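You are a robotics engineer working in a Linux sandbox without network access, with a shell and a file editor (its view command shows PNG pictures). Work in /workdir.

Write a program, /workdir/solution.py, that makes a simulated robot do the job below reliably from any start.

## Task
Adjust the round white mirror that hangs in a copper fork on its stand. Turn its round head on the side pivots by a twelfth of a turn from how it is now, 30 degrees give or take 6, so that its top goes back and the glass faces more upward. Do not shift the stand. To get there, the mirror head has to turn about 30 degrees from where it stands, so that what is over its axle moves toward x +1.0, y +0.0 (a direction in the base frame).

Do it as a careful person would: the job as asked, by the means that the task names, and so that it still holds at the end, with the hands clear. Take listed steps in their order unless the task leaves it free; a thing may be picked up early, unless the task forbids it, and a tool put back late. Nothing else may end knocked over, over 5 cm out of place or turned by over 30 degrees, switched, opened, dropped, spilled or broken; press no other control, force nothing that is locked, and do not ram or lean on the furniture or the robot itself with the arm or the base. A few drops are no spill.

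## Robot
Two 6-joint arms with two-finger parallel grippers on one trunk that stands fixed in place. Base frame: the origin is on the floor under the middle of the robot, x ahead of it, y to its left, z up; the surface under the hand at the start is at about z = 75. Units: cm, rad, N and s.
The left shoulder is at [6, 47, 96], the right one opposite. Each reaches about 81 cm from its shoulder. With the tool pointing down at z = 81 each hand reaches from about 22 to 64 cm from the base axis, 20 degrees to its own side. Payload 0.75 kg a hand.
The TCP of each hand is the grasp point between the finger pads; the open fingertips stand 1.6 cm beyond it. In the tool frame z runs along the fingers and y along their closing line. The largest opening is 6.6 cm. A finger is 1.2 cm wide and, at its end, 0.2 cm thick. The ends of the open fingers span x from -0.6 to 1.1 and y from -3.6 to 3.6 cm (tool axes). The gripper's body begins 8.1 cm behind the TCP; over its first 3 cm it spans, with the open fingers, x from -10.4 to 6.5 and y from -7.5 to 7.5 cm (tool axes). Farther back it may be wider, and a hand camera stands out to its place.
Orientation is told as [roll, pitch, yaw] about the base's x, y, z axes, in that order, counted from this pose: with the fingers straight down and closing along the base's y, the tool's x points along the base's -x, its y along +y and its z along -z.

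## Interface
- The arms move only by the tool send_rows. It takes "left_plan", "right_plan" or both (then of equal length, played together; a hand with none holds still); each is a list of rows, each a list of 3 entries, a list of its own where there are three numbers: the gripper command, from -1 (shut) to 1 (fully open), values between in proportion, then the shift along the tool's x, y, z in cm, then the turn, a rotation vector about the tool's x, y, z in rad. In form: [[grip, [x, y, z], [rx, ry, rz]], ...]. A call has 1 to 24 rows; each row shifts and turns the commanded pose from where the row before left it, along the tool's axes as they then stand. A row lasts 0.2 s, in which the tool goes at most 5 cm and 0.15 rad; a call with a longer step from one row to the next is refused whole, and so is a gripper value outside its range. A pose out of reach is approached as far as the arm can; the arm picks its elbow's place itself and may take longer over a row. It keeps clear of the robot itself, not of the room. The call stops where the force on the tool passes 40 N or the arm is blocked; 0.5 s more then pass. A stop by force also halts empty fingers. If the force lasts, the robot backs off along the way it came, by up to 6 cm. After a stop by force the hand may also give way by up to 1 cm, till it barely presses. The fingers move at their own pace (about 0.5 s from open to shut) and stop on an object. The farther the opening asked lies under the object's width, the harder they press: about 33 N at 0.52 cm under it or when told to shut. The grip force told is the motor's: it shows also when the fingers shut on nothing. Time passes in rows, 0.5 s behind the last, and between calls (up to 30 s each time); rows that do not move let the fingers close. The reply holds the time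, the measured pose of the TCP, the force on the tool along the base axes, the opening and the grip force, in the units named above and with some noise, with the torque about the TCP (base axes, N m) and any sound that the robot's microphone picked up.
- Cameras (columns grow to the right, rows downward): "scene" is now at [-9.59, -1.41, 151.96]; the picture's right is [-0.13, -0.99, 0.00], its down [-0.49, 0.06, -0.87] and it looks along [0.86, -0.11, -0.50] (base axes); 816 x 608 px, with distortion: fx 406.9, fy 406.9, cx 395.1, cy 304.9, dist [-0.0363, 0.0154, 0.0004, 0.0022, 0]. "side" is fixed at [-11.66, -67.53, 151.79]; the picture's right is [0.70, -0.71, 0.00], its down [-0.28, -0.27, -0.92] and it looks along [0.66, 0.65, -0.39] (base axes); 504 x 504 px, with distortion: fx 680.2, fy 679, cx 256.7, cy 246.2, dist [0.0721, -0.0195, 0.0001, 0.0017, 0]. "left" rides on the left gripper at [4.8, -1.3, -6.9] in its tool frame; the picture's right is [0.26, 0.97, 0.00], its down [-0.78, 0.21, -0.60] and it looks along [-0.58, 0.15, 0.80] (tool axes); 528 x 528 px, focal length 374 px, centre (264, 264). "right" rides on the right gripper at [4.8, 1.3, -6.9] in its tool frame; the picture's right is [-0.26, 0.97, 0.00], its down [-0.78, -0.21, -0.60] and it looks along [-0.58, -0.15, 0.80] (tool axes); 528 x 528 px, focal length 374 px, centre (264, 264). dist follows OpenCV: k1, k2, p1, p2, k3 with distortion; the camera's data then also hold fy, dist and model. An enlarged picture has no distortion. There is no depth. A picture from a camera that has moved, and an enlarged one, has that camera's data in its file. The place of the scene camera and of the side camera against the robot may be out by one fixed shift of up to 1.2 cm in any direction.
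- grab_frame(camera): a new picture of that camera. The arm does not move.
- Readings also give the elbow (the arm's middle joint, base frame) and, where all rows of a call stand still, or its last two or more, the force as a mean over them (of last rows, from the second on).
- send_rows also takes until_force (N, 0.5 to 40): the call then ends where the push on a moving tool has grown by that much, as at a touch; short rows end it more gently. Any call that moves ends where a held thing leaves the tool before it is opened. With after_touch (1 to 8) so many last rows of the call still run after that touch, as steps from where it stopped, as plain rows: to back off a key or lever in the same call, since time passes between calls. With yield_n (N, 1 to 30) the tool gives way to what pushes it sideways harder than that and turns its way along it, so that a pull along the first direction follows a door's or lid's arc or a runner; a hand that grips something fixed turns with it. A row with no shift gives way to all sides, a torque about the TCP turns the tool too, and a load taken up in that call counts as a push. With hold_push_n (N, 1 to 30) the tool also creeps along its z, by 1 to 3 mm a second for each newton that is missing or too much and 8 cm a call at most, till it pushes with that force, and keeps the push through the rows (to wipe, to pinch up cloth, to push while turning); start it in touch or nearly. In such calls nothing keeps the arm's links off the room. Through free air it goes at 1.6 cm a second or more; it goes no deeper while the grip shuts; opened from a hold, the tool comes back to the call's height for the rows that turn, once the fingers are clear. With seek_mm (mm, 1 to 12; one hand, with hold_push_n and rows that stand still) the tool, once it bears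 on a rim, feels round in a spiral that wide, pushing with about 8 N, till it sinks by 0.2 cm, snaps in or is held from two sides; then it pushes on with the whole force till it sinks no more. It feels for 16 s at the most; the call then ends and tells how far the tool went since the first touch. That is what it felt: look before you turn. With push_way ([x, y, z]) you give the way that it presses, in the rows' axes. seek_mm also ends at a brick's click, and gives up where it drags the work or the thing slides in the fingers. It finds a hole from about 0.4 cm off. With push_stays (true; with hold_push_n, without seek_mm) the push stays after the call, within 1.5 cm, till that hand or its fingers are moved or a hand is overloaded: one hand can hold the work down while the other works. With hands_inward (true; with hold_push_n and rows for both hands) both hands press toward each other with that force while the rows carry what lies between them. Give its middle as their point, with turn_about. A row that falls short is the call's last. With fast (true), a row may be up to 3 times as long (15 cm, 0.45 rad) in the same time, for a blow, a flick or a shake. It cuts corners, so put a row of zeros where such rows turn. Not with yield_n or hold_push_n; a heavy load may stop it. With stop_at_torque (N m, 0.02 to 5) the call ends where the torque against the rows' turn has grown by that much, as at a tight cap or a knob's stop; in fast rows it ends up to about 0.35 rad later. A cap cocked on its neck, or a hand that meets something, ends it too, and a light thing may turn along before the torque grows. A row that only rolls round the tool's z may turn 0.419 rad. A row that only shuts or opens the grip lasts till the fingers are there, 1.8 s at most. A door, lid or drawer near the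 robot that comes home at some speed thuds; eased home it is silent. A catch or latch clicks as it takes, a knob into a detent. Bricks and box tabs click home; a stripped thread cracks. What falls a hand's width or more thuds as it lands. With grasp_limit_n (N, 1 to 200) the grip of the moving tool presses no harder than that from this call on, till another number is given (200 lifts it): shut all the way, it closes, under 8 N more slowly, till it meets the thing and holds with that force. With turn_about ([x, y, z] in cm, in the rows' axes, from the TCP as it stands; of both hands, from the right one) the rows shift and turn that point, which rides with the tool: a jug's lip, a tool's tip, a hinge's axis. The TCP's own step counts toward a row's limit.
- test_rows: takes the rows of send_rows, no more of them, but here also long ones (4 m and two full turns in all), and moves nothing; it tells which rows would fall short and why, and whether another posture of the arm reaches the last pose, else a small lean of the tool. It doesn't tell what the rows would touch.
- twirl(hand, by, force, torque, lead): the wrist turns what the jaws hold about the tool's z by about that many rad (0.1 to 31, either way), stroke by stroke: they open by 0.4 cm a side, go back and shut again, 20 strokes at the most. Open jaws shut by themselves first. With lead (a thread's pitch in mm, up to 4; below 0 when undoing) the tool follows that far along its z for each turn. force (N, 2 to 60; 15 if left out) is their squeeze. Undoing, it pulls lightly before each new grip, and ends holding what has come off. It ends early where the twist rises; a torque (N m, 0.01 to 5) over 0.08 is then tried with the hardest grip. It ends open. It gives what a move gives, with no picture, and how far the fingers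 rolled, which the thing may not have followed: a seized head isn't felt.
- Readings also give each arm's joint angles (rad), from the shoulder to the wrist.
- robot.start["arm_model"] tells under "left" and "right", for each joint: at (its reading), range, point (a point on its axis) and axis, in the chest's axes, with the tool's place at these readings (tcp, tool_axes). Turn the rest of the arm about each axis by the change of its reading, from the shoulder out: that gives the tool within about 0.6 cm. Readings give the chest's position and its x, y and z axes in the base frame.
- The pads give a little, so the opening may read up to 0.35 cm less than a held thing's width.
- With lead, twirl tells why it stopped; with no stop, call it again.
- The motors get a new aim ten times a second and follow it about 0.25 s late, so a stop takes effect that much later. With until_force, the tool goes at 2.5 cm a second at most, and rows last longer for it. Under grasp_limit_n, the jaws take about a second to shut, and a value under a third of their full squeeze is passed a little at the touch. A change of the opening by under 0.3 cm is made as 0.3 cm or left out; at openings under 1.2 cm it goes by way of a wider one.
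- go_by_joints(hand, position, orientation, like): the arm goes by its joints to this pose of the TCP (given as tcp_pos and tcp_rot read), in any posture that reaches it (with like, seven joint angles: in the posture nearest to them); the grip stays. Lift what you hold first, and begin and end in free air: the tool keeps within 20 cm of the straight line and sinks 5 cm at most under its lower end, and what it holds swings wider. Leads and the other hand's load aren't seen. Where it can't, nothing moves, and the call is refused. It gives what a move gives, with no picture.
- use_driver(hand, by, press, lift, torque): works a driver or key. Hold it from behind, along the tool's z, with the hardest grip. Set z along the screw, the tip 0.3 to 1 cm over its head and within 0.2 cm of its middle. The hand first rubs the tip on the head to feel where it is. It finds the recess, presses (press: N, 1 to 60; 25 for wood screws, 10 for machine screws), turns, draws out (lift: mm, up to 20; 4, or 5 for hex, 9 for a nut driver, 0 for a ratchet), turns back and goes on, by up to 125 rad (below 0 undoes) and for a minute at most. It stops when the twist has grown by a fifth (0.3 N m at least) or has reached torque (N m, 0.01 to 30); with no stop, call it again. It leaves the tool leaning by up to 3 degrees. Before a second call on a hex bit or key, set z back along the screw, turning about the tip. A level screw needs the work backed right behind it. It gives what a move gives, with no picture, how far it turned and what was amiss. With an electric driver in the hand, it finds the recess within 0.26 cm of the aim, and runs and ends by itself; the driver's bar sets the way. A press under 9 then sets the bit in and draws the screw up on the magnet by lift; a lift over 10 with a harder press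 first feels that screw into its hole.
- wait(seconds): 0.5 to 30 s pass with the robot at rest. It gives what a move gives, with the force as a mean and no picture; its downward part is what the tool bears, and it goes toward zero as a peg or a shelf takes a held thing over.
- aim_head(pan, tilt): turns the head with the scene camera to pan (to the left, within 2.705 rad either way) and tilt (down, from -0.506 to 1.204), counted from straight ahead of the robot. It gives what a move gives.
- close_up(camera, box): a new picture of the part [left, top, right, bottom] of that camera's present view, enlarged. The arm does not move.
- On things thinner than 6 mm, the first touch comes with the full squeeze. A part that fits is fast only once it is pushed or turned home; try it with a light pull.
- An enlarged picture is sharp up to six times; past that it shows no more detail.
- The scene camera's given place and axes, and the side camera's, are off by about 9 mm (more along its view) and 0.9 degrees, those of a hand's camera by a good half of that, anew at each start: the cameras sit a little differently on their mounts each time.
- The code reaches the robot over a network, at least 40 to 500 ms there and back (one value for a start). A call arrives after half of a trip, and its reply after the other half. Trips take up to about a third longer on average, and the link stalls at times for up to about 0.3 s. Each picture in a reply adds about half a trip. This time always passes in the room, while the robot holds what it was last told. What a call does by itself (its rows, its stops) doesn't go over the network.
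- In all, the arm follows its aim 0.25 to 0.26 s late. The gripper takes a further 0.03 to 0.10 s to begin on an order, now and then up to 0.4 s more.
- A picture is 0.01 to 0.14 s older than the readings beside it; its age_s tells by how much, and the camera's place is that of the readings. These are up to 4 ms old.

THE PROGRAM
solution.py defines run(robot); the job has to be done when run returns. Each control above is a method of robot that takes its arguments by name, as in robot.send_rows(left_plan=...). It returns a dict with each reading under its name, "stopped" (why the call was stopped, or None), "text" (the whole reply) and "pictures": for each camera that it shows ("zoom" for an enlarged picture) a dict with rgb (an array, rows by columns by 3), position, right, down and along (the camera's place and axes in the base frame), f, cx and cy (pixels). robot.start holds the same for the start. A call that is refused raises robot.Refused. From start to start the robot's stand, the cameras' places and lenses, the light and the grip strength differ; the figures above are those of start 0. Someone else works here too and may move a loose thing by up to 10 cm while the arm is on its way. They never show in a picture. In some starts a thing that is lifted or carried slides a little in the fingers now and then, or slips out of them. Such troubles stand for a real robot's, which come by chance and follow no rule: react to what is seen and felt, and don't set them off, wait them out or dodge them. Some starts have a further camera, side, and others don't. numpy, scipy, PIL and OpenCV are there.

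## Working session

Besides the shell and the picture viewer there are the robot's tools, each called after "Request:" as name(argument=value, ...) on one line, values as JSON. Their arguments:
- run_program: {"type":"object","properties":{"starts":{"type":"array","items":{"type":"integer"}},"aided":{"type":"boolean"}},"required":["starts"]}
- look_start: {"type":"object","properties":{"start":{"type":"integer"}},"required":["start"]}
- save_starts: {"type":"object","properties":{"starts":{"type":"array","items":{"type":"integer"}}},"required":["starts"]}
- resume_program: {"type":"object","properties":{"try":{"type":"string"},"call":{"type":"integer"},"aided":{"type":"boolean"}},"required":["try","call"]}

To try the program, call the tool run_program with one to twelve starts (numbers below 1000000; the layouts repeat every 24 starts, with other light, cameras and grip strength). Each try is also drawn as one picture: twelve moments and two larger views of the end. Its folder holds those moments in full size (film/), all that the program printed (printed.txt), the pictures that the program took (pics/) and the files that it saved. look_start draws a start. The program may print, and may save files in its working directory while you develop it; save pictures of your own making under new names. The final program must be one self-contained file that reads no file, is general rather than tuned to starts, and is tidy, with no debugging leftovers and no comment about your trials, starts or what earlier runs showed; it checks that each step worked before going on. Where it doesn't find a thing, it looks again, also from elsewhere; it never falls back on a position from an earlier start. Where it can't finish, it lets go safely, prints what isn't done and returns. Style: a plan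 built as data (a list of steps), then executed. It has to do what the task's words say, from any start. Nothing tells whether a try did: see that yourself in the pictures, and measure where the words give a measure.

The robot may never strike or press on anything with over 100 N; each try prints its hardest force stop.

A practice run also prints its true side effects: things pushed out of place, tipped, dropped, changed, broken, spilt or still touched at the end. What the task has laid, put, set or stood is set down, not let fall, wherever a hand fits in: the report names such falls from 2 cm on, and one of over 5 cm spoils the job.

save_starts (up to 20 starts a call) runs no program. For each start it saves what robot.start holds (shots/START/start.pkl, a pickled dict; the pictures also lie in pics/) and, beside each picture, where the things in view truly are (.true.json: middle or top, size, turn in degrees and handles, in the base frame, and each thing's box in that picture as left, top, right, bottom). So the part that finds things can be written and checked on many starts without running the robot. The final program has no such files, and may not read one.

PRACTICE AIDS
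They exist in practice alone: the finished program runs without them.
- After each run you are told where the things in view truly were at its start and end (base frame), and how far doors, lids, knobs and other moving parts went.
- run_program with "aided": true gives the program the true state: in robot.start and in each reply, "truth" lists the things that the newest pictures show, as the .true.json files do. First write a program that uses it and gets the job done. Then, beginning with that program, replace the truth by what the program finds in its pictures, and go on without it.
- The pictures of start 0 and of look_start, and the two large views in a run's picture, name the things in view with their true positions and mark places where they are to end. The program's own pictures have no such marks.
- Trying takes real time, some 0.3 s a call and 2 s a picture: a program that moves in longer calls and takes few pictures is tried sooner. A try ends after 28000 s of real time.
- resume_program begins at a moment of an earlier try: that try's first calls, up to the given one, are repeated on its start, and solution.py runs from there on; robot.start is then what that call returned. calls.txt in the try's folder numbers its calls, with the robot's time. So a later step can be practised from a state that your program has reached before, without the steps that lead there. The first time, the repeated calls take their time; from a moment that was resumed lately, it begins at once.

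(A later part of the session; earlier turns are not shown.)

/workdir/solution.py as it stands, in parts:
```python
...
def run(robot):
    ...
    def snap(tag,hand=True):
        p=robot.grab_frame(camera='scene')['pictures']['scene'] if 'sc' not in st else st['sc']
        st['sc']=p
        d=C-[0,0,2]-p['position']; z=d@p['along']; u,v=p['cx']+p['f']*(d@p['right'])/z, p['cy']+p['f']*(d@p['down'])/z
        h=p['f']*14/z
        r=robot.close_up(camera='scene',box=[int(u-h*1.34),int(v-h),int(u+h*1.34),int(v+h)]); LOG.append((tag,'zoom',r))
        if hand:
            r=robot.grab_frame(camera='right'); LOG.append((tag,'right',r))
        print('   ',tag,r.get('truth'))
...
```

View /tmp/z.png

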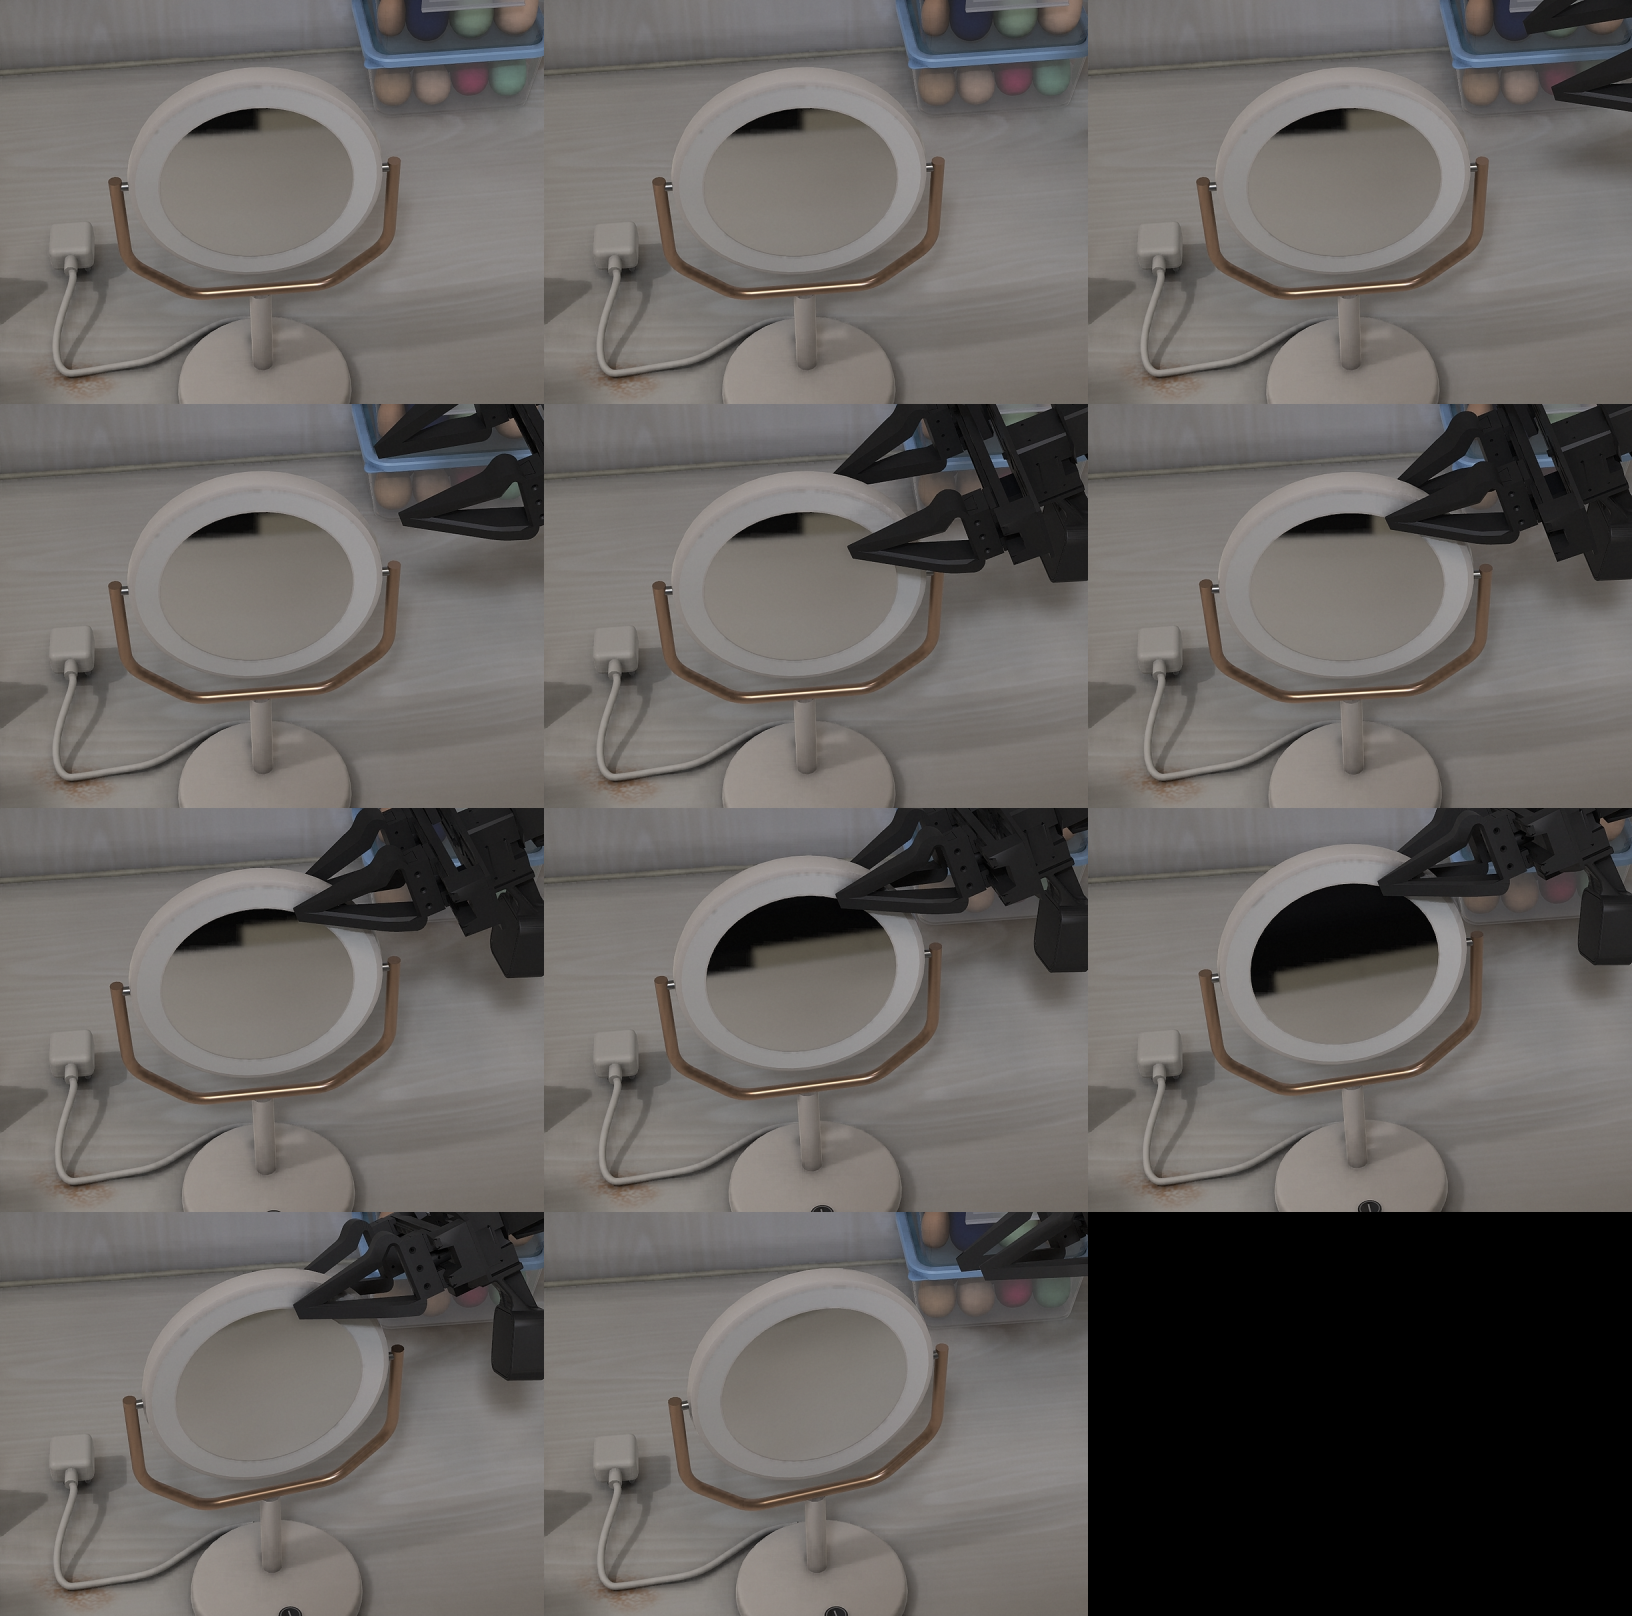

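View /tmp/h.png

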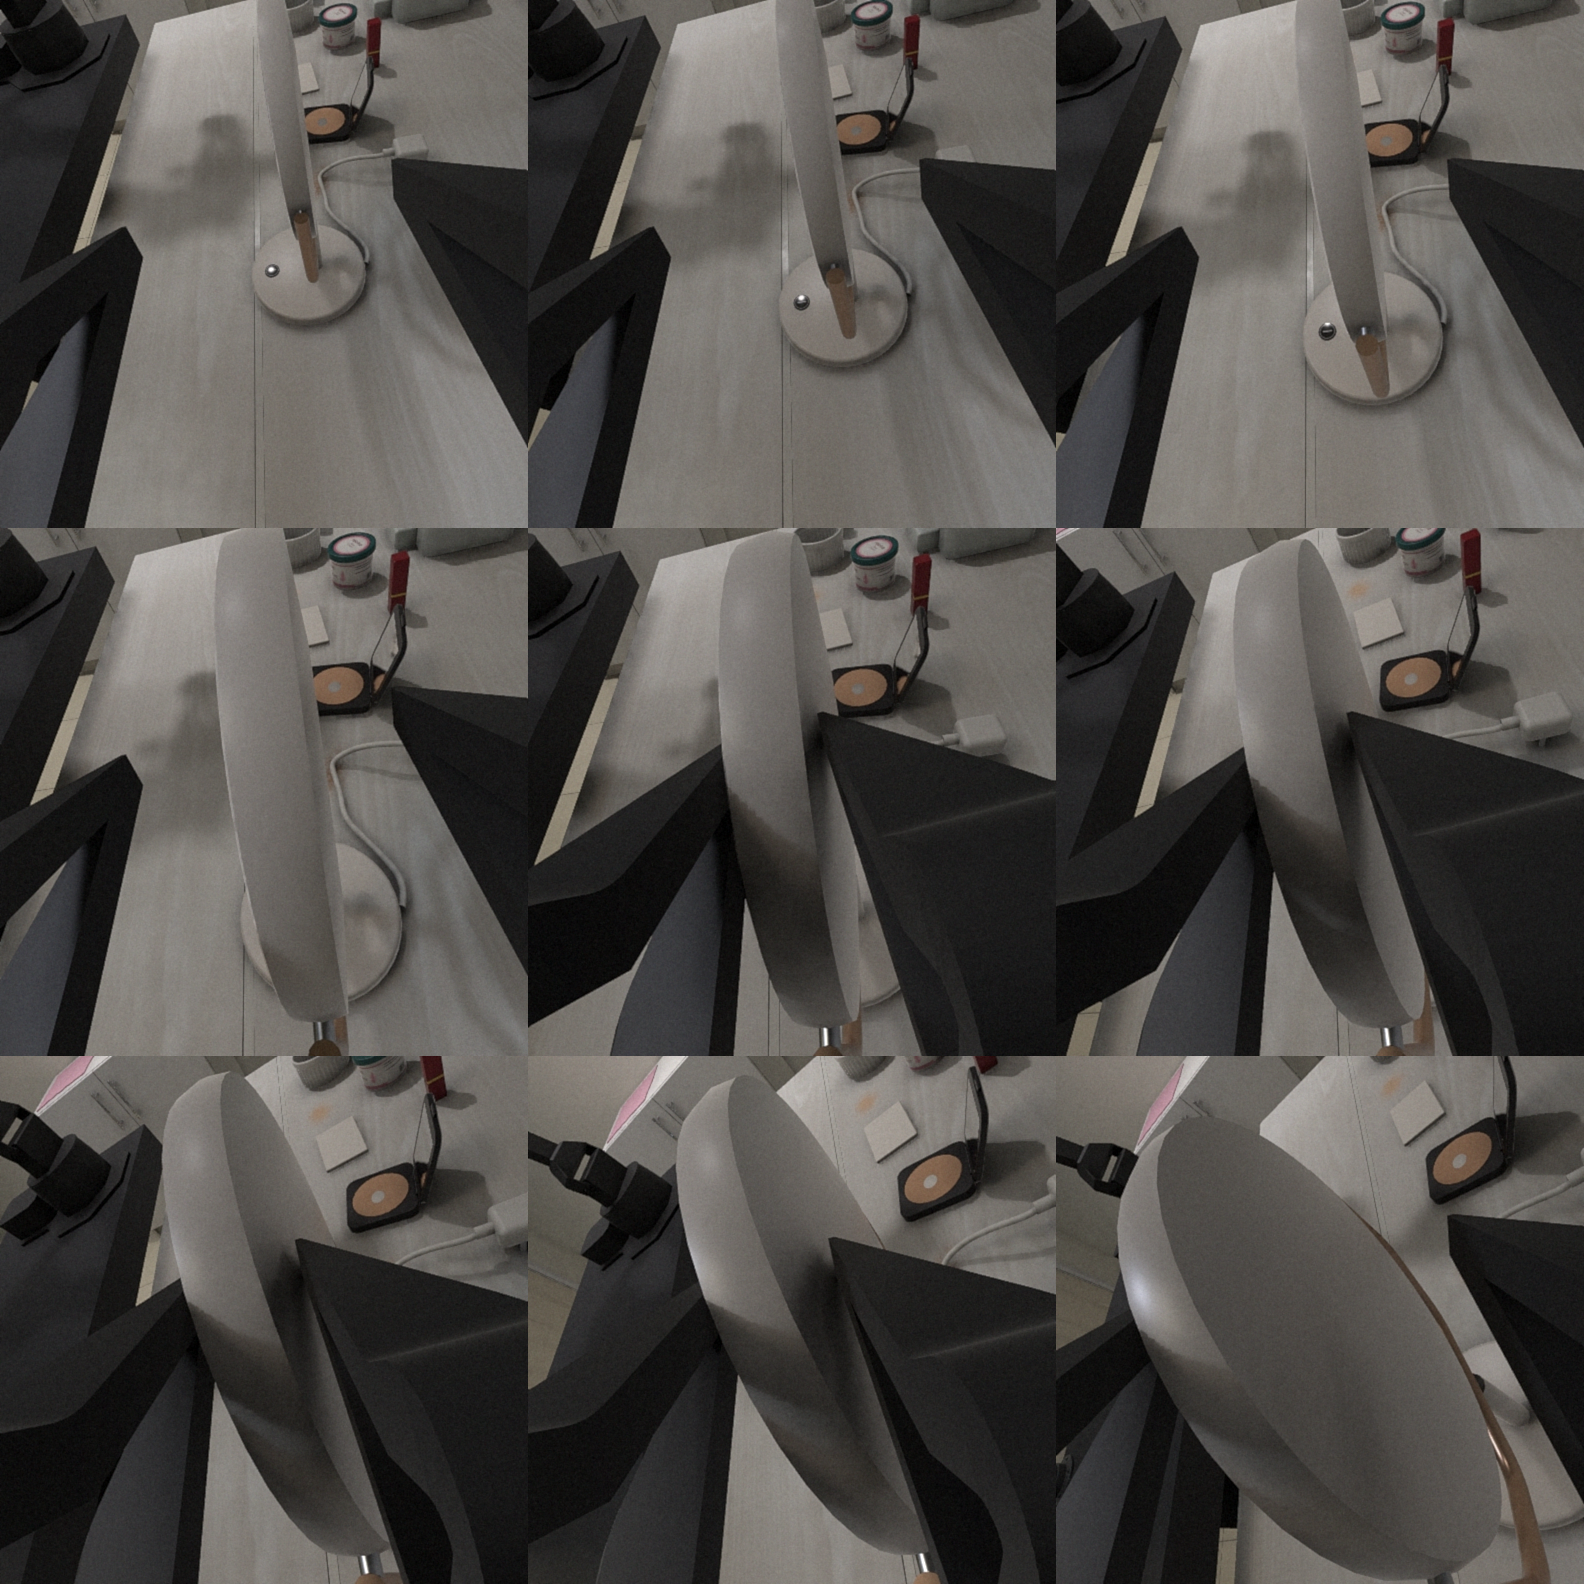

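```bash
cd /workdir; cat > explib.py <<'E'
import numpy as np, pickle
from scipy.spatial.transform import Rotation as Ro
np.set_printoptions(precision=2,suppress=True,linewidth=190)
R0=np.diag([-1.,1,-1])
LOG=[]
def pose(r,h): return np.array(r[h+'_tcp_pos']), Ro.from_euler('xyz',r[h+'_tcp_rot']).as_matrix()@R0
def tool(az,pitch,roll):
    az,pitch,roll=np.radians([az,pitch,roll])
    return Ro.from_euler('yz',[pitch-np.pi/2,az]).as_matrix()@R0@Ro.from_rotvec([0,0,roll]).as_matrix()
def tru(r):
    d={t['name']:t for t in r.get('truth',[])}
    o=''
    if 'mirror head' in d: o+=f"head {d['mirror head']['now']} {d['mirror head']['centre']}"
    if 'lighted mirror' in d: o+=f" stand {d['lighted mirror']['centre']} yaw {d['lighted mirror']['yaw']} tilt {d['lighted mirror']['tilt']}"
    return o
class Arm:
    def __init__(s,robot,h): s.robot=robot; s.h=h; s.p,s.R=pose(robot.start,h); s.g=1
    def show(s,tag,r):
        p,R=pose(r,s.h); h=s.h
        print(h[0],tag,r['time'],r['stopped'],'p',p,'err',p-s.p,np.degrees(Ro.from_matrix(R@s.R.T).as_rotvec()),'F',r[h+'_force'],'q',r[h+'_joint angles'],'w',r[h+'_width'],tru(r))
    def path(s,poses,tag='',**k):
        rows=[]
        for p,R in poses:
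            rows.append([s.g,(s.R.T@(p-s.p)).tolist(),Ro.from_matrix(s.R.T@R).as_rotvec().tolist()])
            s.p,s.R=p,R
        for i in range(0,len(rows),24):
            r=s.robot.send_rows(**{s.h+'_plan':rows[i:i+24]},**k)
        s.show(tag,r); s.last=r; return r
    def line(s,p,R=None,step=3,tag='',**k):
        R=s.R if R is None else R; p=np.array(p,float)
        rv=Ro.from_matrix(R@s.R.T).as_rotvec()
        n=int(max(np.linalg.norm(p-s.p)/step,np.linalg.norm(rv)/0.12))+1
        return s.path([(s.p+(p-s.p)*u,Ro.from_rotvec(rv*u).as_matrix()@s.R) for u in np.arange(1,n+1)/n],tag,**k)
def proj(p,P):
    d=np.array(P)-p['position']; z=d@p['along']; return p['cx']+p['f']*(d@p['right'])/z, p['cy']+p['f']*(d@p['down'])/z, z
def zoom(robot,p,P,half,tag,cam='scene'):
    u,v,z=proj(p,P); h=p['f']*half/z; a=p['rgb'].shape[1]/p['rgb'].shape[0]
    r=robot.close_up(camera=cam,box=[int(u-h*a),int(v-h),int(u+h*a),int(v+h)]); LOG.append((tag,'zoom' if cam=='scene' else 'side',r)); return r
def grab(robot,cam,tag):
    r=robot.grab_frame(camera=cam); LOG.append((tag,cam,r)); return r
E
cat > body.py <<'E'
def run(robot):
    A=Arm(robot,'right')
    robot.aim_head(pan=-0.3,tilt=0.7)
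    p=robot.grab_frame(camera='scene')['pictures']['scene']
    A.g=-1
    for i,(az,pi,ro) in enumerate([(75,0,0),(75,0,50),(75,0,140)]):
        A.line([36,-8,116],tool(az,pi,ro),tag='show')
        zoom(robot,p,A.p-9*A.R[:,2],13,'g%d'%i)
        grab(robot,'right','g')
    pickle.dump(LOG,open('log.pkl','wb'))
E
cat explib.py body.py > solution.py
cat > sheet.py <<'E'
import pickle,cv2,numpy as np,sys
run,kinds,out=sys.argv[1:4]; cols=int(sys.argv[4]) if len(sys.argv)>4 else 3
W=int(sys.argv[5]) if len(sys.argv)>5 else 1500//cols
L=pickle.load(open(f'/workdir/runs/{run}/log.pkl','rb'))
Z=[]
for t,k,r in L:
    if k not in kinds.split(','): continue
    im=list(r['pictures'].values())[0]['rgb'][...,::-1]
    im=cv2.resize(im,(W,int(W*im.shape[0]/im.shape[1])),interpolation=cv2.INTER_AREA)
    im=(255*(im/255.)**0.7).astype(np.uint8)
    cv2.putText(im,t+' '+k,(5,18),0,0.6,(0,255,255),1); Z.append(im)
H=max(z.shape[0] for z in Z); Z=[np.pad(z,((0,H-z.shape[0]),(0,0),(0,0))) for z in Z]
Z+=[Z[0]*0]*(-len(Z)%cols)
cv2.imwrite(out,np.vstack([np.hstack(Z[i:i+cols]) for i in range(0,len(Z),cols)]))
E
```

```text
(no output)
```

Request:
run_program(starts=[0], aided=true)

```text
start 0: the program ran to its end; ended at 14 s after 11 calls; force stops 0; side effects: none; picture: runs/005_start0/film.png
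truly, at the start (base frame, cm): mirror head middle [51.2, -5.0, 96.0], turned to 0.0 degrees (shut 0.0, open 50.0); lid middle [55.0, 68.5, 87.7], turned -78.0 degrees
truly, at the end (base frame, cm): mirror head middle [51.2, -5.0, 96.0], turned to 0.0 degrees (shut 0.0, open 50.0); mirror light button middle [46.0, -5.0, 76.8], slid to -0.0 (shut 0.0, open 0.2); lighted mirror middle [50.0, -5.0, 85.8], turned -90.0 degrees; lid middle [55.0, 68.5, 87.7], turned -78.0 degrees
truly, parts that move: mirror head turns from 0 (shut) to 50 (open) degrees: 0 at the start, 0 to 0 on the way, 0 at the end; mirror light button slides from 0 (shut) to 2 (open) mm: -0 at the start, -0 to -0 on the way, -0 at the end
r show 5.8 None p [ 35.93  -8.16 115.35] err [-0.07 -0.16 -0.65] [-1.31  0.05 -0.29] F [-9.3, -9.0, -2.9] q [0.67, -0.084, 0.0, 2.016, 1.99, 0.703, -2.122] w 0.0 head 0.0 [51.2, -5.0, 96.0] stand [50.0, -5.0, 85.8] yaw -90.0 tilt 0
r show 8.8 None p [ 35.93  -8.   115.56] err [-0.07  0.   -0.44] [-0.86 -0.54 -0.2 ] F [-3.6, -4.1, -0.6] q [0.674, -0.08, 0.0, 2.011, 2.002, 0.71, -1.265] w 0.0 head 0.0 [51.2, -5.0, 96.0] stand [50.0, -5.0, 85.8] yaw -90.0 tilt 0
r show 13.0 None p [ 35.9   -7.97 115.59] err [-0.1   0.03 -0.41] [-0.83 -0.11  0.04] F [-6.8, -6.1, -3.5] q [0.674, -0.079, 0.0, 2.009, 1.998, 0.71, 0.316] w 0.0 head 0.0 [51.2, -5.0, 96.0] stand [50.0, -5.0, 85.8] yaw -90.0 tilt 0
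```

```bash
cd /workdir; python3 sheet.py 005_start0 zoom,right /tmp/z.png 2 750
```

```text
(no output)
```

View /tmp/z.png

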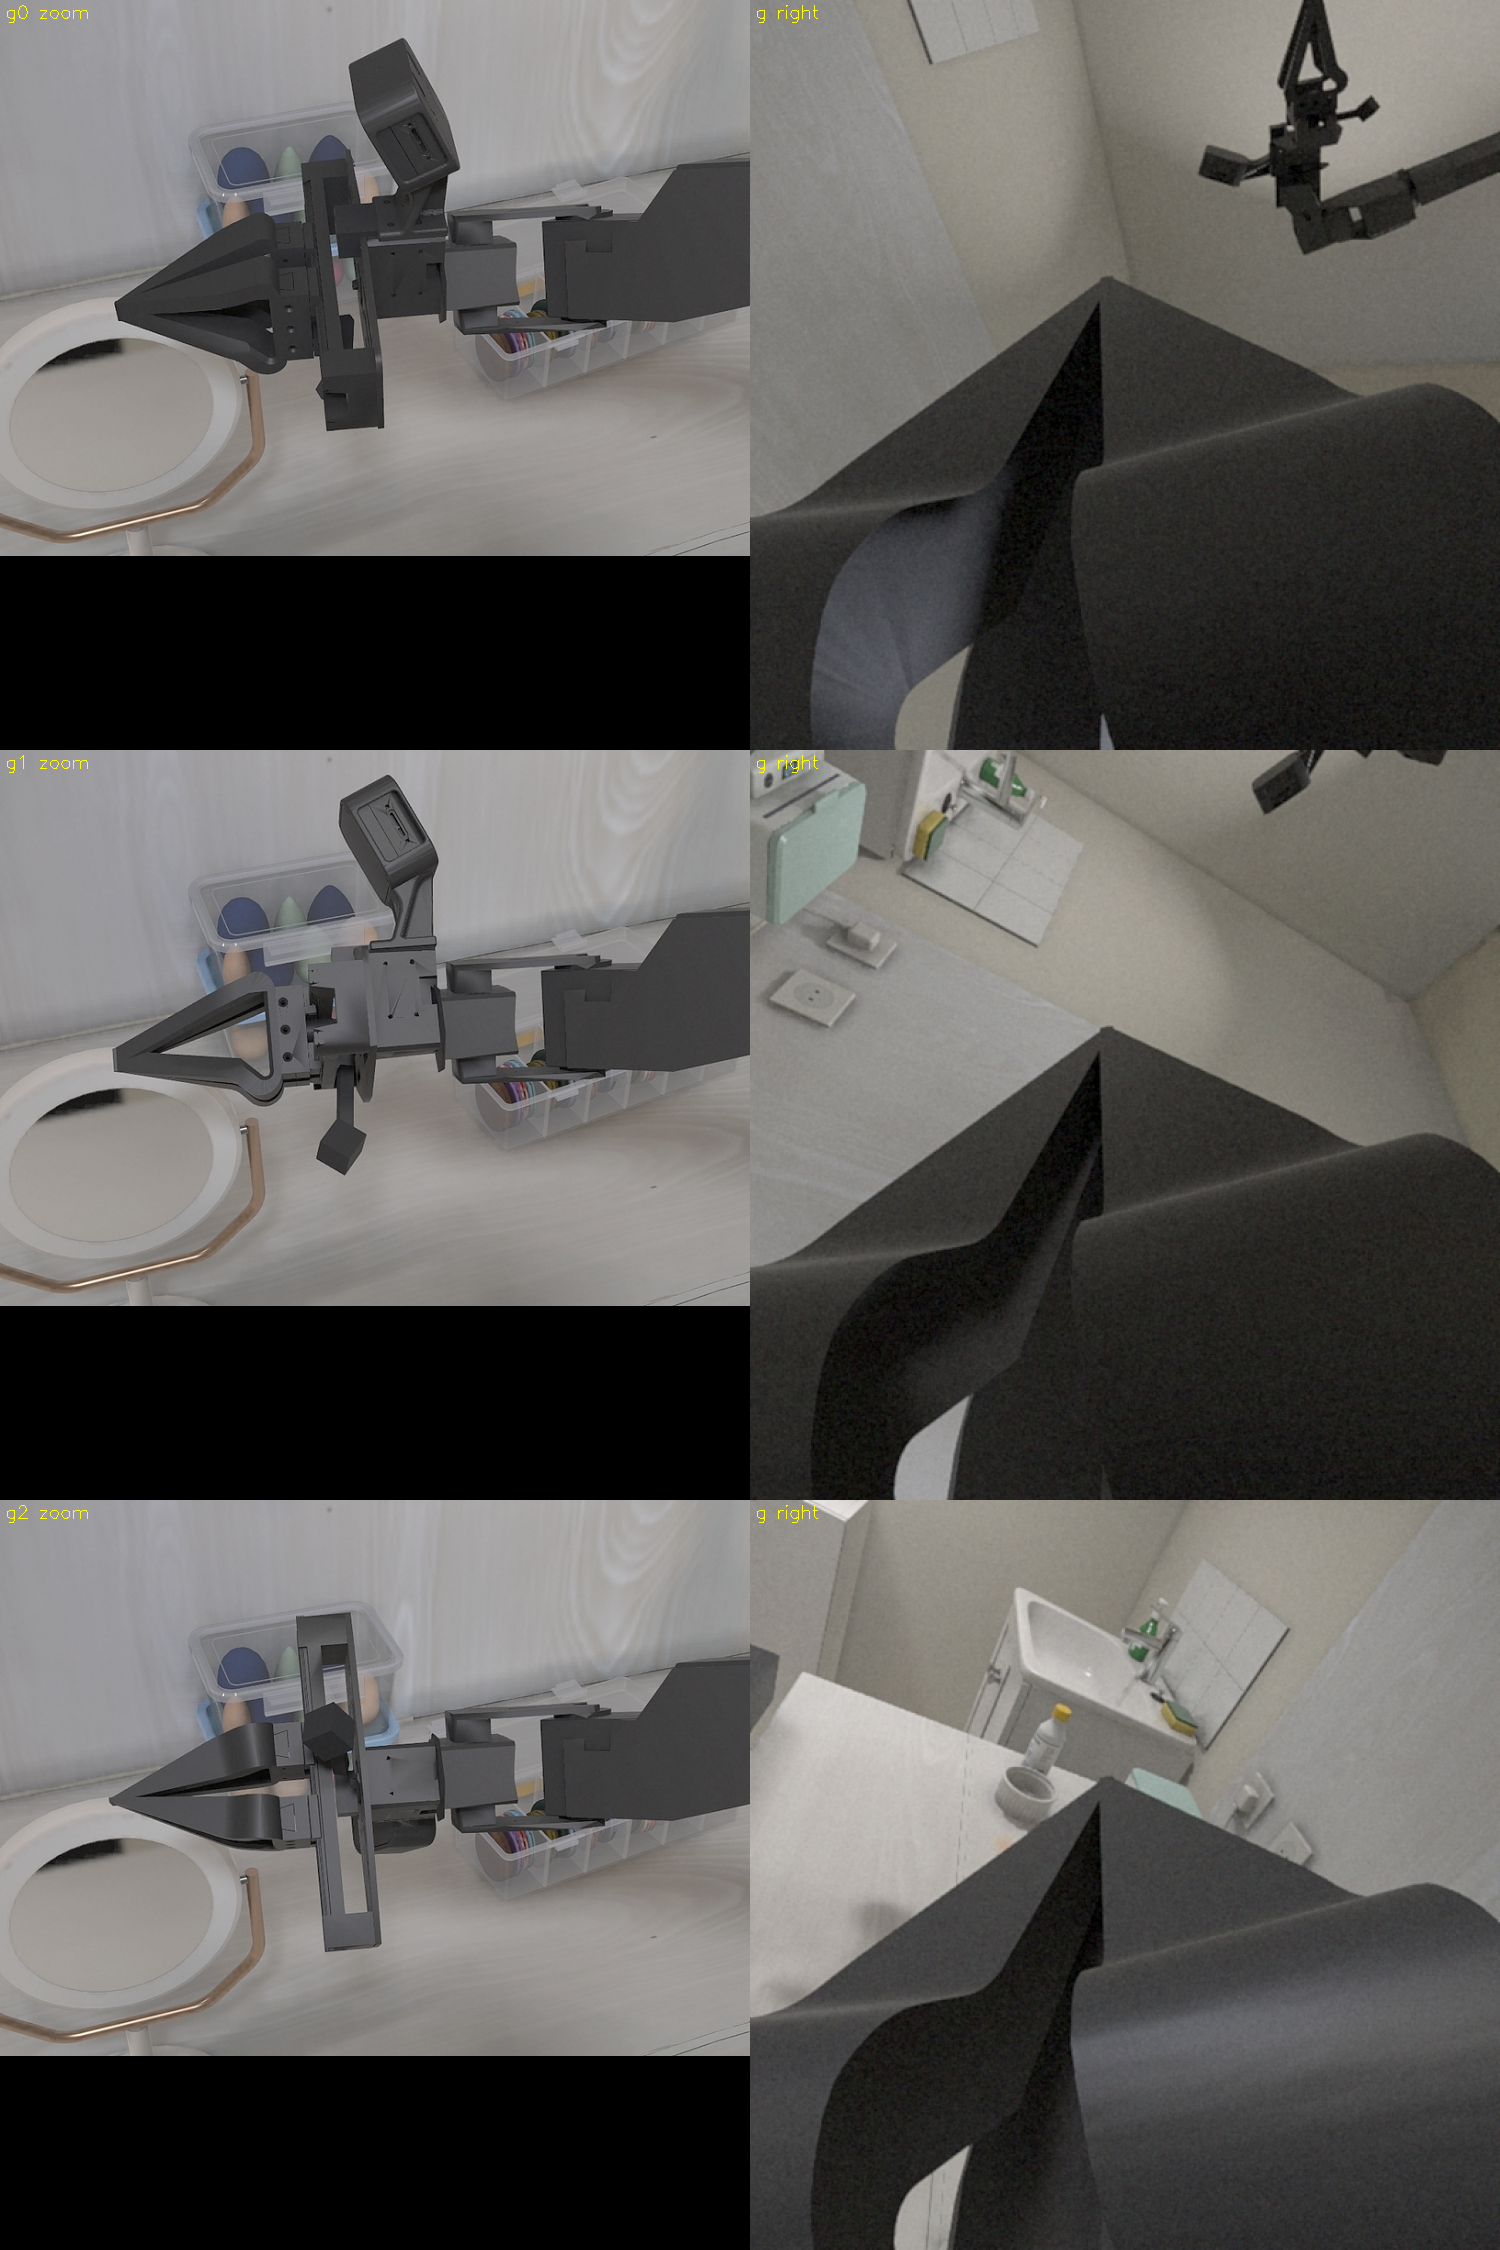

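```bash
cd /workdir; cat > clear.py <<'E'
import numpy as np
from explib import tool
from kin import *
from scipy.spatial import cKDTree
def box(x,y,z,n=0.8):
    g=[np.linspace(a,b,int(abs(b-a)/n)+2) for a,b in (x,y,z)]
    return np.stack(np.meshgrid(*g),-1).reshape(-1,3)
# relative to tip
parts={'rail':box((-2.7,3),(-7.5,7.5),(-12,-9.2)),'cam':box((2,7),(-2.8,2.8),(-11.5,-8.3)),'brk':box((-11,-6),(-2.3,2.3),(-15.3,-10.7)),'body':box((-6,2.7),(-2.7,2.7),(-23,-12)),
 'fing':np.vstack([box((-0.5-d*.33,0.6+d*.38),(-0.2-d*.4,.2+d*.4),(-d,-d)) for d in np.linspace(3,6.5,5)]+[box((-2.7,3),(-2.7,2.7),(-9,-6.5))])}
def head(ths):
    P=[]
    for th in np.radians(ths):
        for r in np.linspace(1,8.7,9):
            for a in np.linspace(0,2*np.pi,50):
                for t in (-1.1,1.0):
                    P.append(Ro.from_rotvec([0,th,0]).apply([t,r*np.sin(a),r*np.cos(a)]))
    return np.array(P)
fork=np.array([[0,9.4,.5],[0,9.4,-6],[0,4,-10.2],[0,-4,-10.2],[0,-9.4,-6],[0,-9.4,.5]])
F=np.vstack([np.linspace(a,b,15) for a,b in zip(fork,fork[1:])]+[np.linspace([-.5,0,-10],[-.5,0,-19],15)])
tree=cKDTree(np.vstack([head(np.arange(0,39,4)),F]))
if __name__=='__main__':
  tip=np.array([-1.2-2.6,3.4,-19.2])
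  for az in (-25,-35,-50):
    for pitch in (35,40,45,50,55):
        o=[]
        for roll in (0,45,90,135,180,-135,-90,-45):
            T=tool(az,pitch,roll)
            d={k:tree.query(v@T.T+tip)[0].min() for k,v in parts.items()}
            tb=min((v@T.T+tip)[:,2].min() for k,v in parts.items() if k!='fing')+21
            k=min(d,key=d.get)
            o.append(f'{roll:4d}:{d[k]:4.1f}{k[0]} t{tb:4.1f}')
        print(az,pitch,' |'.join(o))
E
python3 clear.py
```

```text
-25 35    0: 0.7b t 0.8 |  45: 3.6b t 0.9 |  90: 2.5r t 0.9 | 135: 2.7r t 0.2 | 180: 2.8c t-1.1 |-135: 3.0c t 0.2 | -90: 2.5r t 0.9 | -45: 3.0r t 0.9
-25 40    0: 0.3b t 1.8 |  45: 2.6b t 1.8 |  90: 1.6r t 2.0 | 135: 1.9r t 1.5 | 180: 2.1c t 0.3 |-135: 2.3c t 1.5 | -90: 1.6r t 2.0 | -45: 2.1r t 1.8
-25 45    0: 0.1b t 2.7 |  45: 1.6b t 2.8 |  90: 0.8r t 3.0 | 135: 1.1r t 2.7 | 180: 1.3c t 1.6 |-135: 1.5c t 2.7 | -90: 0.8r t 3.0 | -45: 1.3r t 2.8
-25 50    0: 0.1b t 3.7 |  45: 0.7b t 3.7 |  90: 0.1r t 4.0 | 135: 0.3r t 4.0 | 180: 0.4c t 2.9 |-135: 0.7c t 4.0 | -90: 0.2r t 4.0 | -45: 0.5r t 3.7
-25 55    0: 0.1b t 4.6 |  45: 0.2b t 4.6 |  90: 0.1r t 5.0 | 135: 0.2r t 5.2 | 180: 0.2c t 4.3 |-135: 0.2c t 5.2 | -90: 0.1r t 5.0 | -45: 0.3b t 4.6
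-35 35    0: 0.3b t 0.8 |  45: 3.6r t 0.9 |  90: 2.6r t 0.9 | 135: 3.0r t 0.2 | 180: 3.0c t-1.1 |-135: 3.3c t 0.2 | -90: 2.6r t 0.9 | -45: 3.2b t 0.9
-35 40    0: 0.2b t 1.8 |  45: 2.7r t 1.8 |  90: 1.8r t 2.0 | 135: 2.1r t 1.5 | 180: 2.2c t 0.3 |-135: 2.5r t 1.5 | -90: 1.7r t 2.0 | -45: 2.1b t 1.8
-35 45    0: 0.1b t 2.7 |  45: 2.0r t 2.8 |  90: 0.9r t 3.0 | 135: 1.3r t 2.7 | 180: 1.4c t 1.6 |-135: 1.7r t 2.7 | -90: 0.9r t 3.0 | -45: 1.1b t 2.8
-35 50    0: 0.1b t 3.7 |  45: 1.1r t 3.7 |  90: 0.1r t 4.0 | 135: 0.7r t 4.0 | 180: 0.5c t 2.9 |-135: 0.8r t 4.0 | -90: 0.1r t 4.0 | -45: 0.3b t 3.7
-35 55    0: 0.1b t 4.6 |  45: 0.3r t 4.6 |  90: 0.1r t 5.0 | 135: 0.2r t 5.2 | 180: 0.1c t 4.3 |-135: 0.2r t 5.2 | -90: 0.1r t 5.0 | -45: 0.1b t 4.6
-50 35    0: 0.2b t 0.8 |  45: 3.2r t 0.9 |  90: 2.6r t 0.9 | 135: 3.2c t 0.2 | 180: 3.0c t-1.1 |-135: 3.0r t 0.2 | -90: 2.6r t 0.9 | -45: 1.4b t 0.9
-50 40    0: 0.1b t 1.8 |  45: 2.4r t 1.8 |  90: 1.7r t 2.0 | 135: 2.5c t 1.5 | 180: 2.2c t 0.3 |-135: 2.1r t 1.5 | -90: 1.7r t 2.0 | -45: 0.4b t 1.8
-50 45    0: 0.1b t 2.7 |  45: 1.5r t 2.8 |  90: 0.9r t 3.0 | 135: 1.7c t 2.7 | 180: 1.4c t 1.6 |-135: 1.3r t 2.7 | -90: 0.9r t 3.0 | -45: 0.2b t 2.8
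-50 50    0: 0.0b t 3.7 |  45: 0.6r t 3.7 |  90: 0.1r t 4.0 | 135: 0.8c t 4.0 | 180: 0.5c t 2.9 |-135: 0.4r t 4.0 | -90: 0.1r t 4.0 | -45: 0.1b t 3.7
-50 55    0: 0.1b t 4.6 |  45: 0.2r t 4.6 |  90: 0.1r t 5.0 | 135: 0.0c t 5.2 | 180: 0.2c t 4.3 |-135: 0.2r t 5.2 | -90: 0.1r t 5.0 | -45: 0.1b t 4.6
```

```bash
cd /workdir; cat > clear2.py <<'E'
from clear import *
np.set_printoptions(precision=2,suppress=True,linewidth=150)
q0=np.array(s['arm_model']['left']['at'])
for tp in ((-3.4,3.4),(-2.3,4.3)):
  tip=np.array([-1.2+tp[0],tp[1],-19.2])
  for az in (-50,-60,-70,-80,-90):
    best=[]
    for pitch in range(30,62,3):
        for roll in range(-180,180,15):
            T=tool(az,pitch,roll)
            d=min(tree.query(v[::3]@T.T+tip)[0].min() for k,v in parts.items())
            tb=min((v@T.T+tip)[:,2].min() for k,v in parts.items() if k!='fing')+21
            best.append((round(min(d,tb),1),pitch,roll,round(d,1),round(tb,1)))
    best.sort(reverse=True)
    _,pitch,roll,_,_=best[0]; T=tool(az,pitch,roll)
    q,e=ik(np.array([51.2,-5,96])+tip-1.6*T[:,2],T,q0+[.8,.8,0,0,0,-1,0],'left')
    print(tp,az,[tuple(map(float,b)) for b in best[:4]],q,round(e,2))
E
python3 clear2.py
```

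```text
(-3.4, 3.4) -50 [(2.2, 42.0, 45.0, 2.3, 2.2), (2.0, 45.0, 135.0, 2.0, 2.7), (2.0, 42.0, 135.0, 2.4, 2.0), (2.0, 42.0, -135.0, 2.2, 2.0)] [ 0.87  0.81  0.    1.53 -0.12 -0.04 -0.67] 0.12
(-3.4, 3.4) -60 [(2.0, 42.0, 135.0, 2.1, 2.0), (2.0, 42.0, 45.0, 2.0, 2.2), (1.9, 42.0, 120.0, 1.9, 2.1), (1.8, 42.0, 30.0, 2.2, 1.8)] [ 0.82  0.82  0.    1.52 -1.39 -0.17 -1.12] 0.1
(-3.4, 3.4) -70 [(1.8, 42.0, 135.0, 1.8, 2.0), (1.8, 39.0, 90.0, 1.8, 1.8), (1.8, 39.0, -90.0, 1.8, 1.8), (1.6, 42.0, 120.0, 1.6, 2.1)] [ 0.76  0.84  0.    1.47 -1.7  -0.34 -0.96] 0.0
(-3.4, 3.4) -80 [(1.5, 39.0, 90.0, 1.5, 1.8), (1.4, 39.0, 105.0, 1.4, 1.4), (1.4, 39.0, -75.0, 1.5, 1.4), (1.4, 39.0, -90.0, 1.4, 1.8)] [ 0.71  0.89  0.    1.41 -1.72 -0.52 -0.31] 0.0
(-3.4, 3.4) -90 [(1.2, 39.0, -75.0, 1.2, 1.4), (1.1, 39.0, 105.0, 1.1, 1.4), (1.1, 39.0, 90.0, 1.1, 1.8), (1.1, 39.0, -60.0, 1.1, 1.4)] [ 0.66  0.95  0.    1.28  1.25  0.7  -0.52] 0.0
(-2.3, 4.3) -50 [(2.2, 42.0, 45.0, 2.3, 2.2), (2.0, 45.0, 135.0, 2.0, 2.7), (2.0, 42.0, 135.0, 2.5, 2.0), (2.0, 42.0, -135.0, 2.3, 2.0)] [ 0.85  0.81 -0.    1.53 -0.4  -0.05 -0.41] 0.02
(-2.3, 4.3) -60 [(1.9, 42.0, 135.0, 1.9, 2.0), (1.8, 39.0, 90.0, 2.3, 1.8), (1.8, 39.0, -90.0, 2.3, 1.8), (1.7, 42.0, 90.0, 1.7, 2.4)] [ 0.79  0.82  0.    1.52 -1.45 -0.19 -1.08] 0.09
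(-2.3, 4.3) -70 [(1.8, 39.0, 90.0, 1.9, 1.8), (1.8, 39.0, -90.0, 2.0, 1.8), (1.6, 42.0, -60.0, 1.6, 2.0), (1.5, 42.0, 120.0, 1.5, 2.1)] [ 0.73  0.85  0.    1.49 -1.51 -0.38 -0.4 ] 0.0
(-2.3, 4.3) -80 [(1.5, 42.0, -60.0, 1.5, 2.0), (1.5, 39.0, 120.0, 1.6, 1.5), (1.4, 39.0, 105.0, 1.6, 1.4), (1.4, 39.0, -60.0, 2.1, 1.4)] [ 0.69  0.89  0.    1.36  1.25  0.54 -0.67] 0.0
(-2.3, 4.3) -90 [(1.5, 42.0, -60.0, 1.5, 2.0), (1.5, 39.0, 120.0, 1.6, 1.5), (1.4, 39.0, -60.0, 2.1, 1.4), (1.4, 39.0, -75.0, 1.5, 1.4)] [ 0.65  0.95  0.    1.24  1.12  0.72 -0.68] 0.0
```

```bash
cd /workdir; cat > k2.py <<'E'
from clear import *
np.set_printoptions(precision=2,suppress=True,linewidth=150)
def follow(h,poses):
    q=np.array(s['arm_model'][h]['at']); P0,T0=fk(q,h)
    for P1,T in poses:
        rv=Ro.from_matrix(T@T0.T).as_rotvec(); worst=0; m6=9
        for u in np.linspace(0,1,20):
            q,e=ik(P0+u*(P1-P0),Ro.from_rotvec(u*rv).as_matrix()@T0,q,h); worst=max(worst,e); m6=min(m6,abs(q[5]))
        P0,T0=P1,T
        print('    ',q,round(worst,2),'min q6',round(m6,2),'elbow',fk(q,h,True)[2][3],'wrist',fk(q,h,True)[2][5])
if __name__=='__main__':
 for C in ([51.2,-5,96],[46.2,-10,96]):
  C=np.array(C)
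  for az,pitch,roll in ((-20,44,135),(-20,44,-135),(-20,44,45),(-35,44,135)):
    T=tool(az,pitch,roll); tip=C+[-4.6,3.4,-19.2]
    print(C,az,pitch,roll)
    follow('left',[(tip-13.6*T[:,2],T),(tip-1.6*T[:,2],T)])
  for az,pitch,roll in ((60,20,180),):
    T=tool(az,pitch,roll); tip=C+[-1,0,7.6]
    print('push',C,az,pitch,roll)
    follow('right',[(tip-11.6*T[:,2],T),(tip-1.6*T[:,2],T),(tip+[4,0,-.5]-1.6*T[:,2],T)])
E
python3 k2.py
```

```text
[51.2 -5.  96. ] -20 44 135
     [ 1.15  0.54  0.    1.7  -1.14  0.61 -0.67] 0.0 min q6 0.61 elbow [ 14.33  28.22 118.66] wrist [ 23.9    6.66 100.12]
     [ 1.03  0.88  0.    1.36 -1.16  0.52 -0.74] 0.0 min q6 0.52 elbow [ 19.9   23.87 110.4 ] wrist [32.01  3.71 91.79]
[51.2 -5.  96. ] -20 44 -135
     [ 0.98  0.49  0.    1.64 -0.33  0.44  3.05] 7.01 min q6 0.42 elbow [ 16.79  30.82 119.6 ] wrist [ 30.84   9.74 103.53]
     [ 0.91  0.87  0.    1.26 -0.37  0.43  3.05] 7.01 min q6 0.41 elbow [ 22.38  25.81 110.78] wrist [37.88  5.76 94.74]
[51.2 -5.  96. ] -20 44 45
     [ 1.15  0.54  0.    1.7  -1.14  0.61  0.9 ] 0.0 min q6 0.61 elbow [ 14.33  28.22 118.66] wrist [ 23.9    6.66 100.13]
     [ 1.03  0.88  0.    1.36 -1.16  0.52  0.83] 0.0 min q6 0.52 elbow [ 19.9   23.87 110.41] wrist [32.01  3.71 91.79]
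[51.2 -5.  96. ] -35 44 135
     [ 1.03  0.45  0.    1.86 -1.35  0.31 -0.72] 0.0 min q6 0.31 elbow [ 15.46  31.2  120.42] wrist [ 26.81  12.25 100.12]
     [ 0.96  0.83 -0.    1.47 -1.31  0.26 -0.81] 0.0 min q6 0.26 elbow [ 21.05  25.58 111.82] wrist [33.88  7.3  91.79]
push [51.2 -5.  96. ] 60 20 180
     [ 0.51 -0.    0.    1.97  1.57  0.5   1.37] 0.0 min q6 0.5 elbow [ 11.18 -44.12 126.01] wrist [ 35.36 -30.69 114.39]
     [0.62 0.3  0.   1.69 1.65 0.4  1.33] 0.0 min q6 0.4 elbow [ 17.72 -38.59 122.97] wrist [ 40.06 -22.56 110.97]
     [0.57 0.4  0.   1.54 1.53 0.45 1.44] 0.0 min q6 0.4 elbow [ 20.51 -37.68 121.26] wrist [ 44.06 -22.56 110.47]
[ 46.2 -10.   96. ] -20 44 135
     [ 1.29  0.62  0.    1.55 -1.04  0.74 -0.69] 0.0 min q6 0.74 elbow [ 12.1   25.56 116.94] wrist [ 18.9    1.66 100.12]
     [ 1.16  0.95  0.    1.22 -1.06  0.64 -0.77] 0.0 min q6 0.64 elbow [ 17.11  21.46 108.64] wrist [27.01 -1.29 91.79]
[ 46.2 -10.   96. ] -20 44 -135
     [ 1.1   0.56  0.    1.51 -0.29  0.55  3.05] 8.55 min q6 0.5 elbow [ 15.48  28.32 118.29] wrist [ 27.41   4.8  104.  ]
     [ 1.03  0.93  0.    1.12 -0.34  0.56  3.05] 8.55 min q6 0.53 elbow [ 20.34  23.34 109.04] wrist [34.14  0.56 95.22]
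[ 46.2 -10.   96. ] -20 44 45
     [ 1.29  0.62  0.    1.55 -1.04  0.74  0.88] 0.0 min q6 0.74 elbow [ 12.1   25.56 116.94] wrist [ 18.9    1.66 100.13]
     [ 1.16  0.95  0.    1.22 -1.05  0.64  0.8 ] 0.0 min q6 0.64 elbow [ 17.11  21.46 108.65] wrist [27.01 -1.29 91.79]
[ 46.2 -10.   96. ] -35 44 135
     [ 1.19  0.51  0.    1.76 -1.21  0.44 -0.75] 0.0 min q6 0.44 elbow [ 13.3   28.65 119.35] wrist [ 21.81   7.25 100.12]
     [ 1.1   0.88  0.    1.37 -1.17  0.37 -0.86] 0.0 min q6 0.37 elbow [ 18.24  23.09 110.62] wrist [28.88  2.3  91.79]
push [ 46.2 -10.   96. ] 60 20 180
     [ 0.43 -0.21  0.    2.2   1.57  0.57  1.33] 0.0 min q6 0.57 elbow [  5.5  -47.23 126.58] wrist [ 30.36 -35.69 114.39]
     [0.59 0.09 0.   1.98 1.82 0.44 1.13] 0.0 min q6 0.44 elbow [ 13.17 -42.2  125.34] wrist [ 35.06 -27.56 110.97]
     [0.53 0.2  0.   1.85 1.73 0.49 1.2 ] 0.0 min q6 0.44 elbow [ 16.09 -41.06 124.25] wrist [ 39.06 -27.56 110.47]
```

```bash
cd /workdir; cat > body.py <<'E'
def run(robot):
    s=robot.start
    C=np.array([t for t in s['truth'] if t['name']=='mirror head'][0]['centre'])
    L,A=Arm(robot,'left'),Arm(robot,'right')
    robot.aim_head(pan=-0.08,tilt=0.8)
    p=robot.grab_frame(camera='scene')['pictures']['scene']
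    zoom(robot,p,C-[0,0,7],17,'start')
    T=tool(-30,45,135); tip=C+[-4.6,3.4,-19.2]; z=T[:,2]
    L.line(tip-14.6*z+[0,0,3],T,tag='far'); grab(robot,'left','far')
    L.line(tip-7.6*z+[0,0,1],T,step=1.5,tag='near'); grab(robot,'left','near')
    L.g=-1
    L.line(tip-1.6*z+[0,0,2.0],T,step=1,tag='over'); grab(robot,'left','over'); zoom(robot,p,C-[0,0,7],17,'over')
    r=robot.send_rows(left_plan=[[-1,[0,0,0],[0,0,0]]]*15,hold_push_n=15,push_way=(T.T@[0,0,-1]).tolist(),push_stays=True)
    L.show('press',r); print(r['text'])
    grab(robot,'left','press'); zoom(robot,p,C-[0,0,7],17,'press')
    T=tool(60,20,180); z=T[:,2]; tip=C+[-1,0,7.6]
    A.line(tip-11.6*z+[-3,0,2],T,tag='far'); grab(robot,'right','far')
    A.g=-1
    A.line(tip-1.6*z+[-2,0,0.5],T,step=1,tag='near'); grab(robot,'right','near'); zoom(robot,p,C-[0,0,7],17,'near')
    for th in (0,8,16,24,30):
        tip=C+Ro.from_rotvec([0,np.radians(th),0]).apply([-1.2,0,7.6])
        r=A.line(tip-1.6*z+[0,0,.5],step=0.3,tag=f'push{th}'); L.show('   ',r)
        if th in (16,30): grab(robot,'right',f'p{th}'); zoom(robot,p,C-[0,0,7],17,f'p{th}')
    grab(robot,'left','done'); zoom(robot,s['pictures']['side'],C-[0,0,7],20,'done','side')
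    A.line(A.p+[-1,-0.5,3],step=.7,tag='up')
    A.line(A.p-12*z+[0,0,3],tag='back')
    L.p=pose(A.last,'left')[0]
    z=L.R[:,2]
    L.line(L.p+[0,0,2]-z,step=.5,tag='up')
    L.line(L.p+[0,0,2]-12*z,tag='back')
    zoom(robot,p,C-[0,0,7],17,'end')
    pickle.dump(LOG,open('log.pkl','wb'))
E
cat explib.py body.py > solution.py
```

```text
(no output)
```

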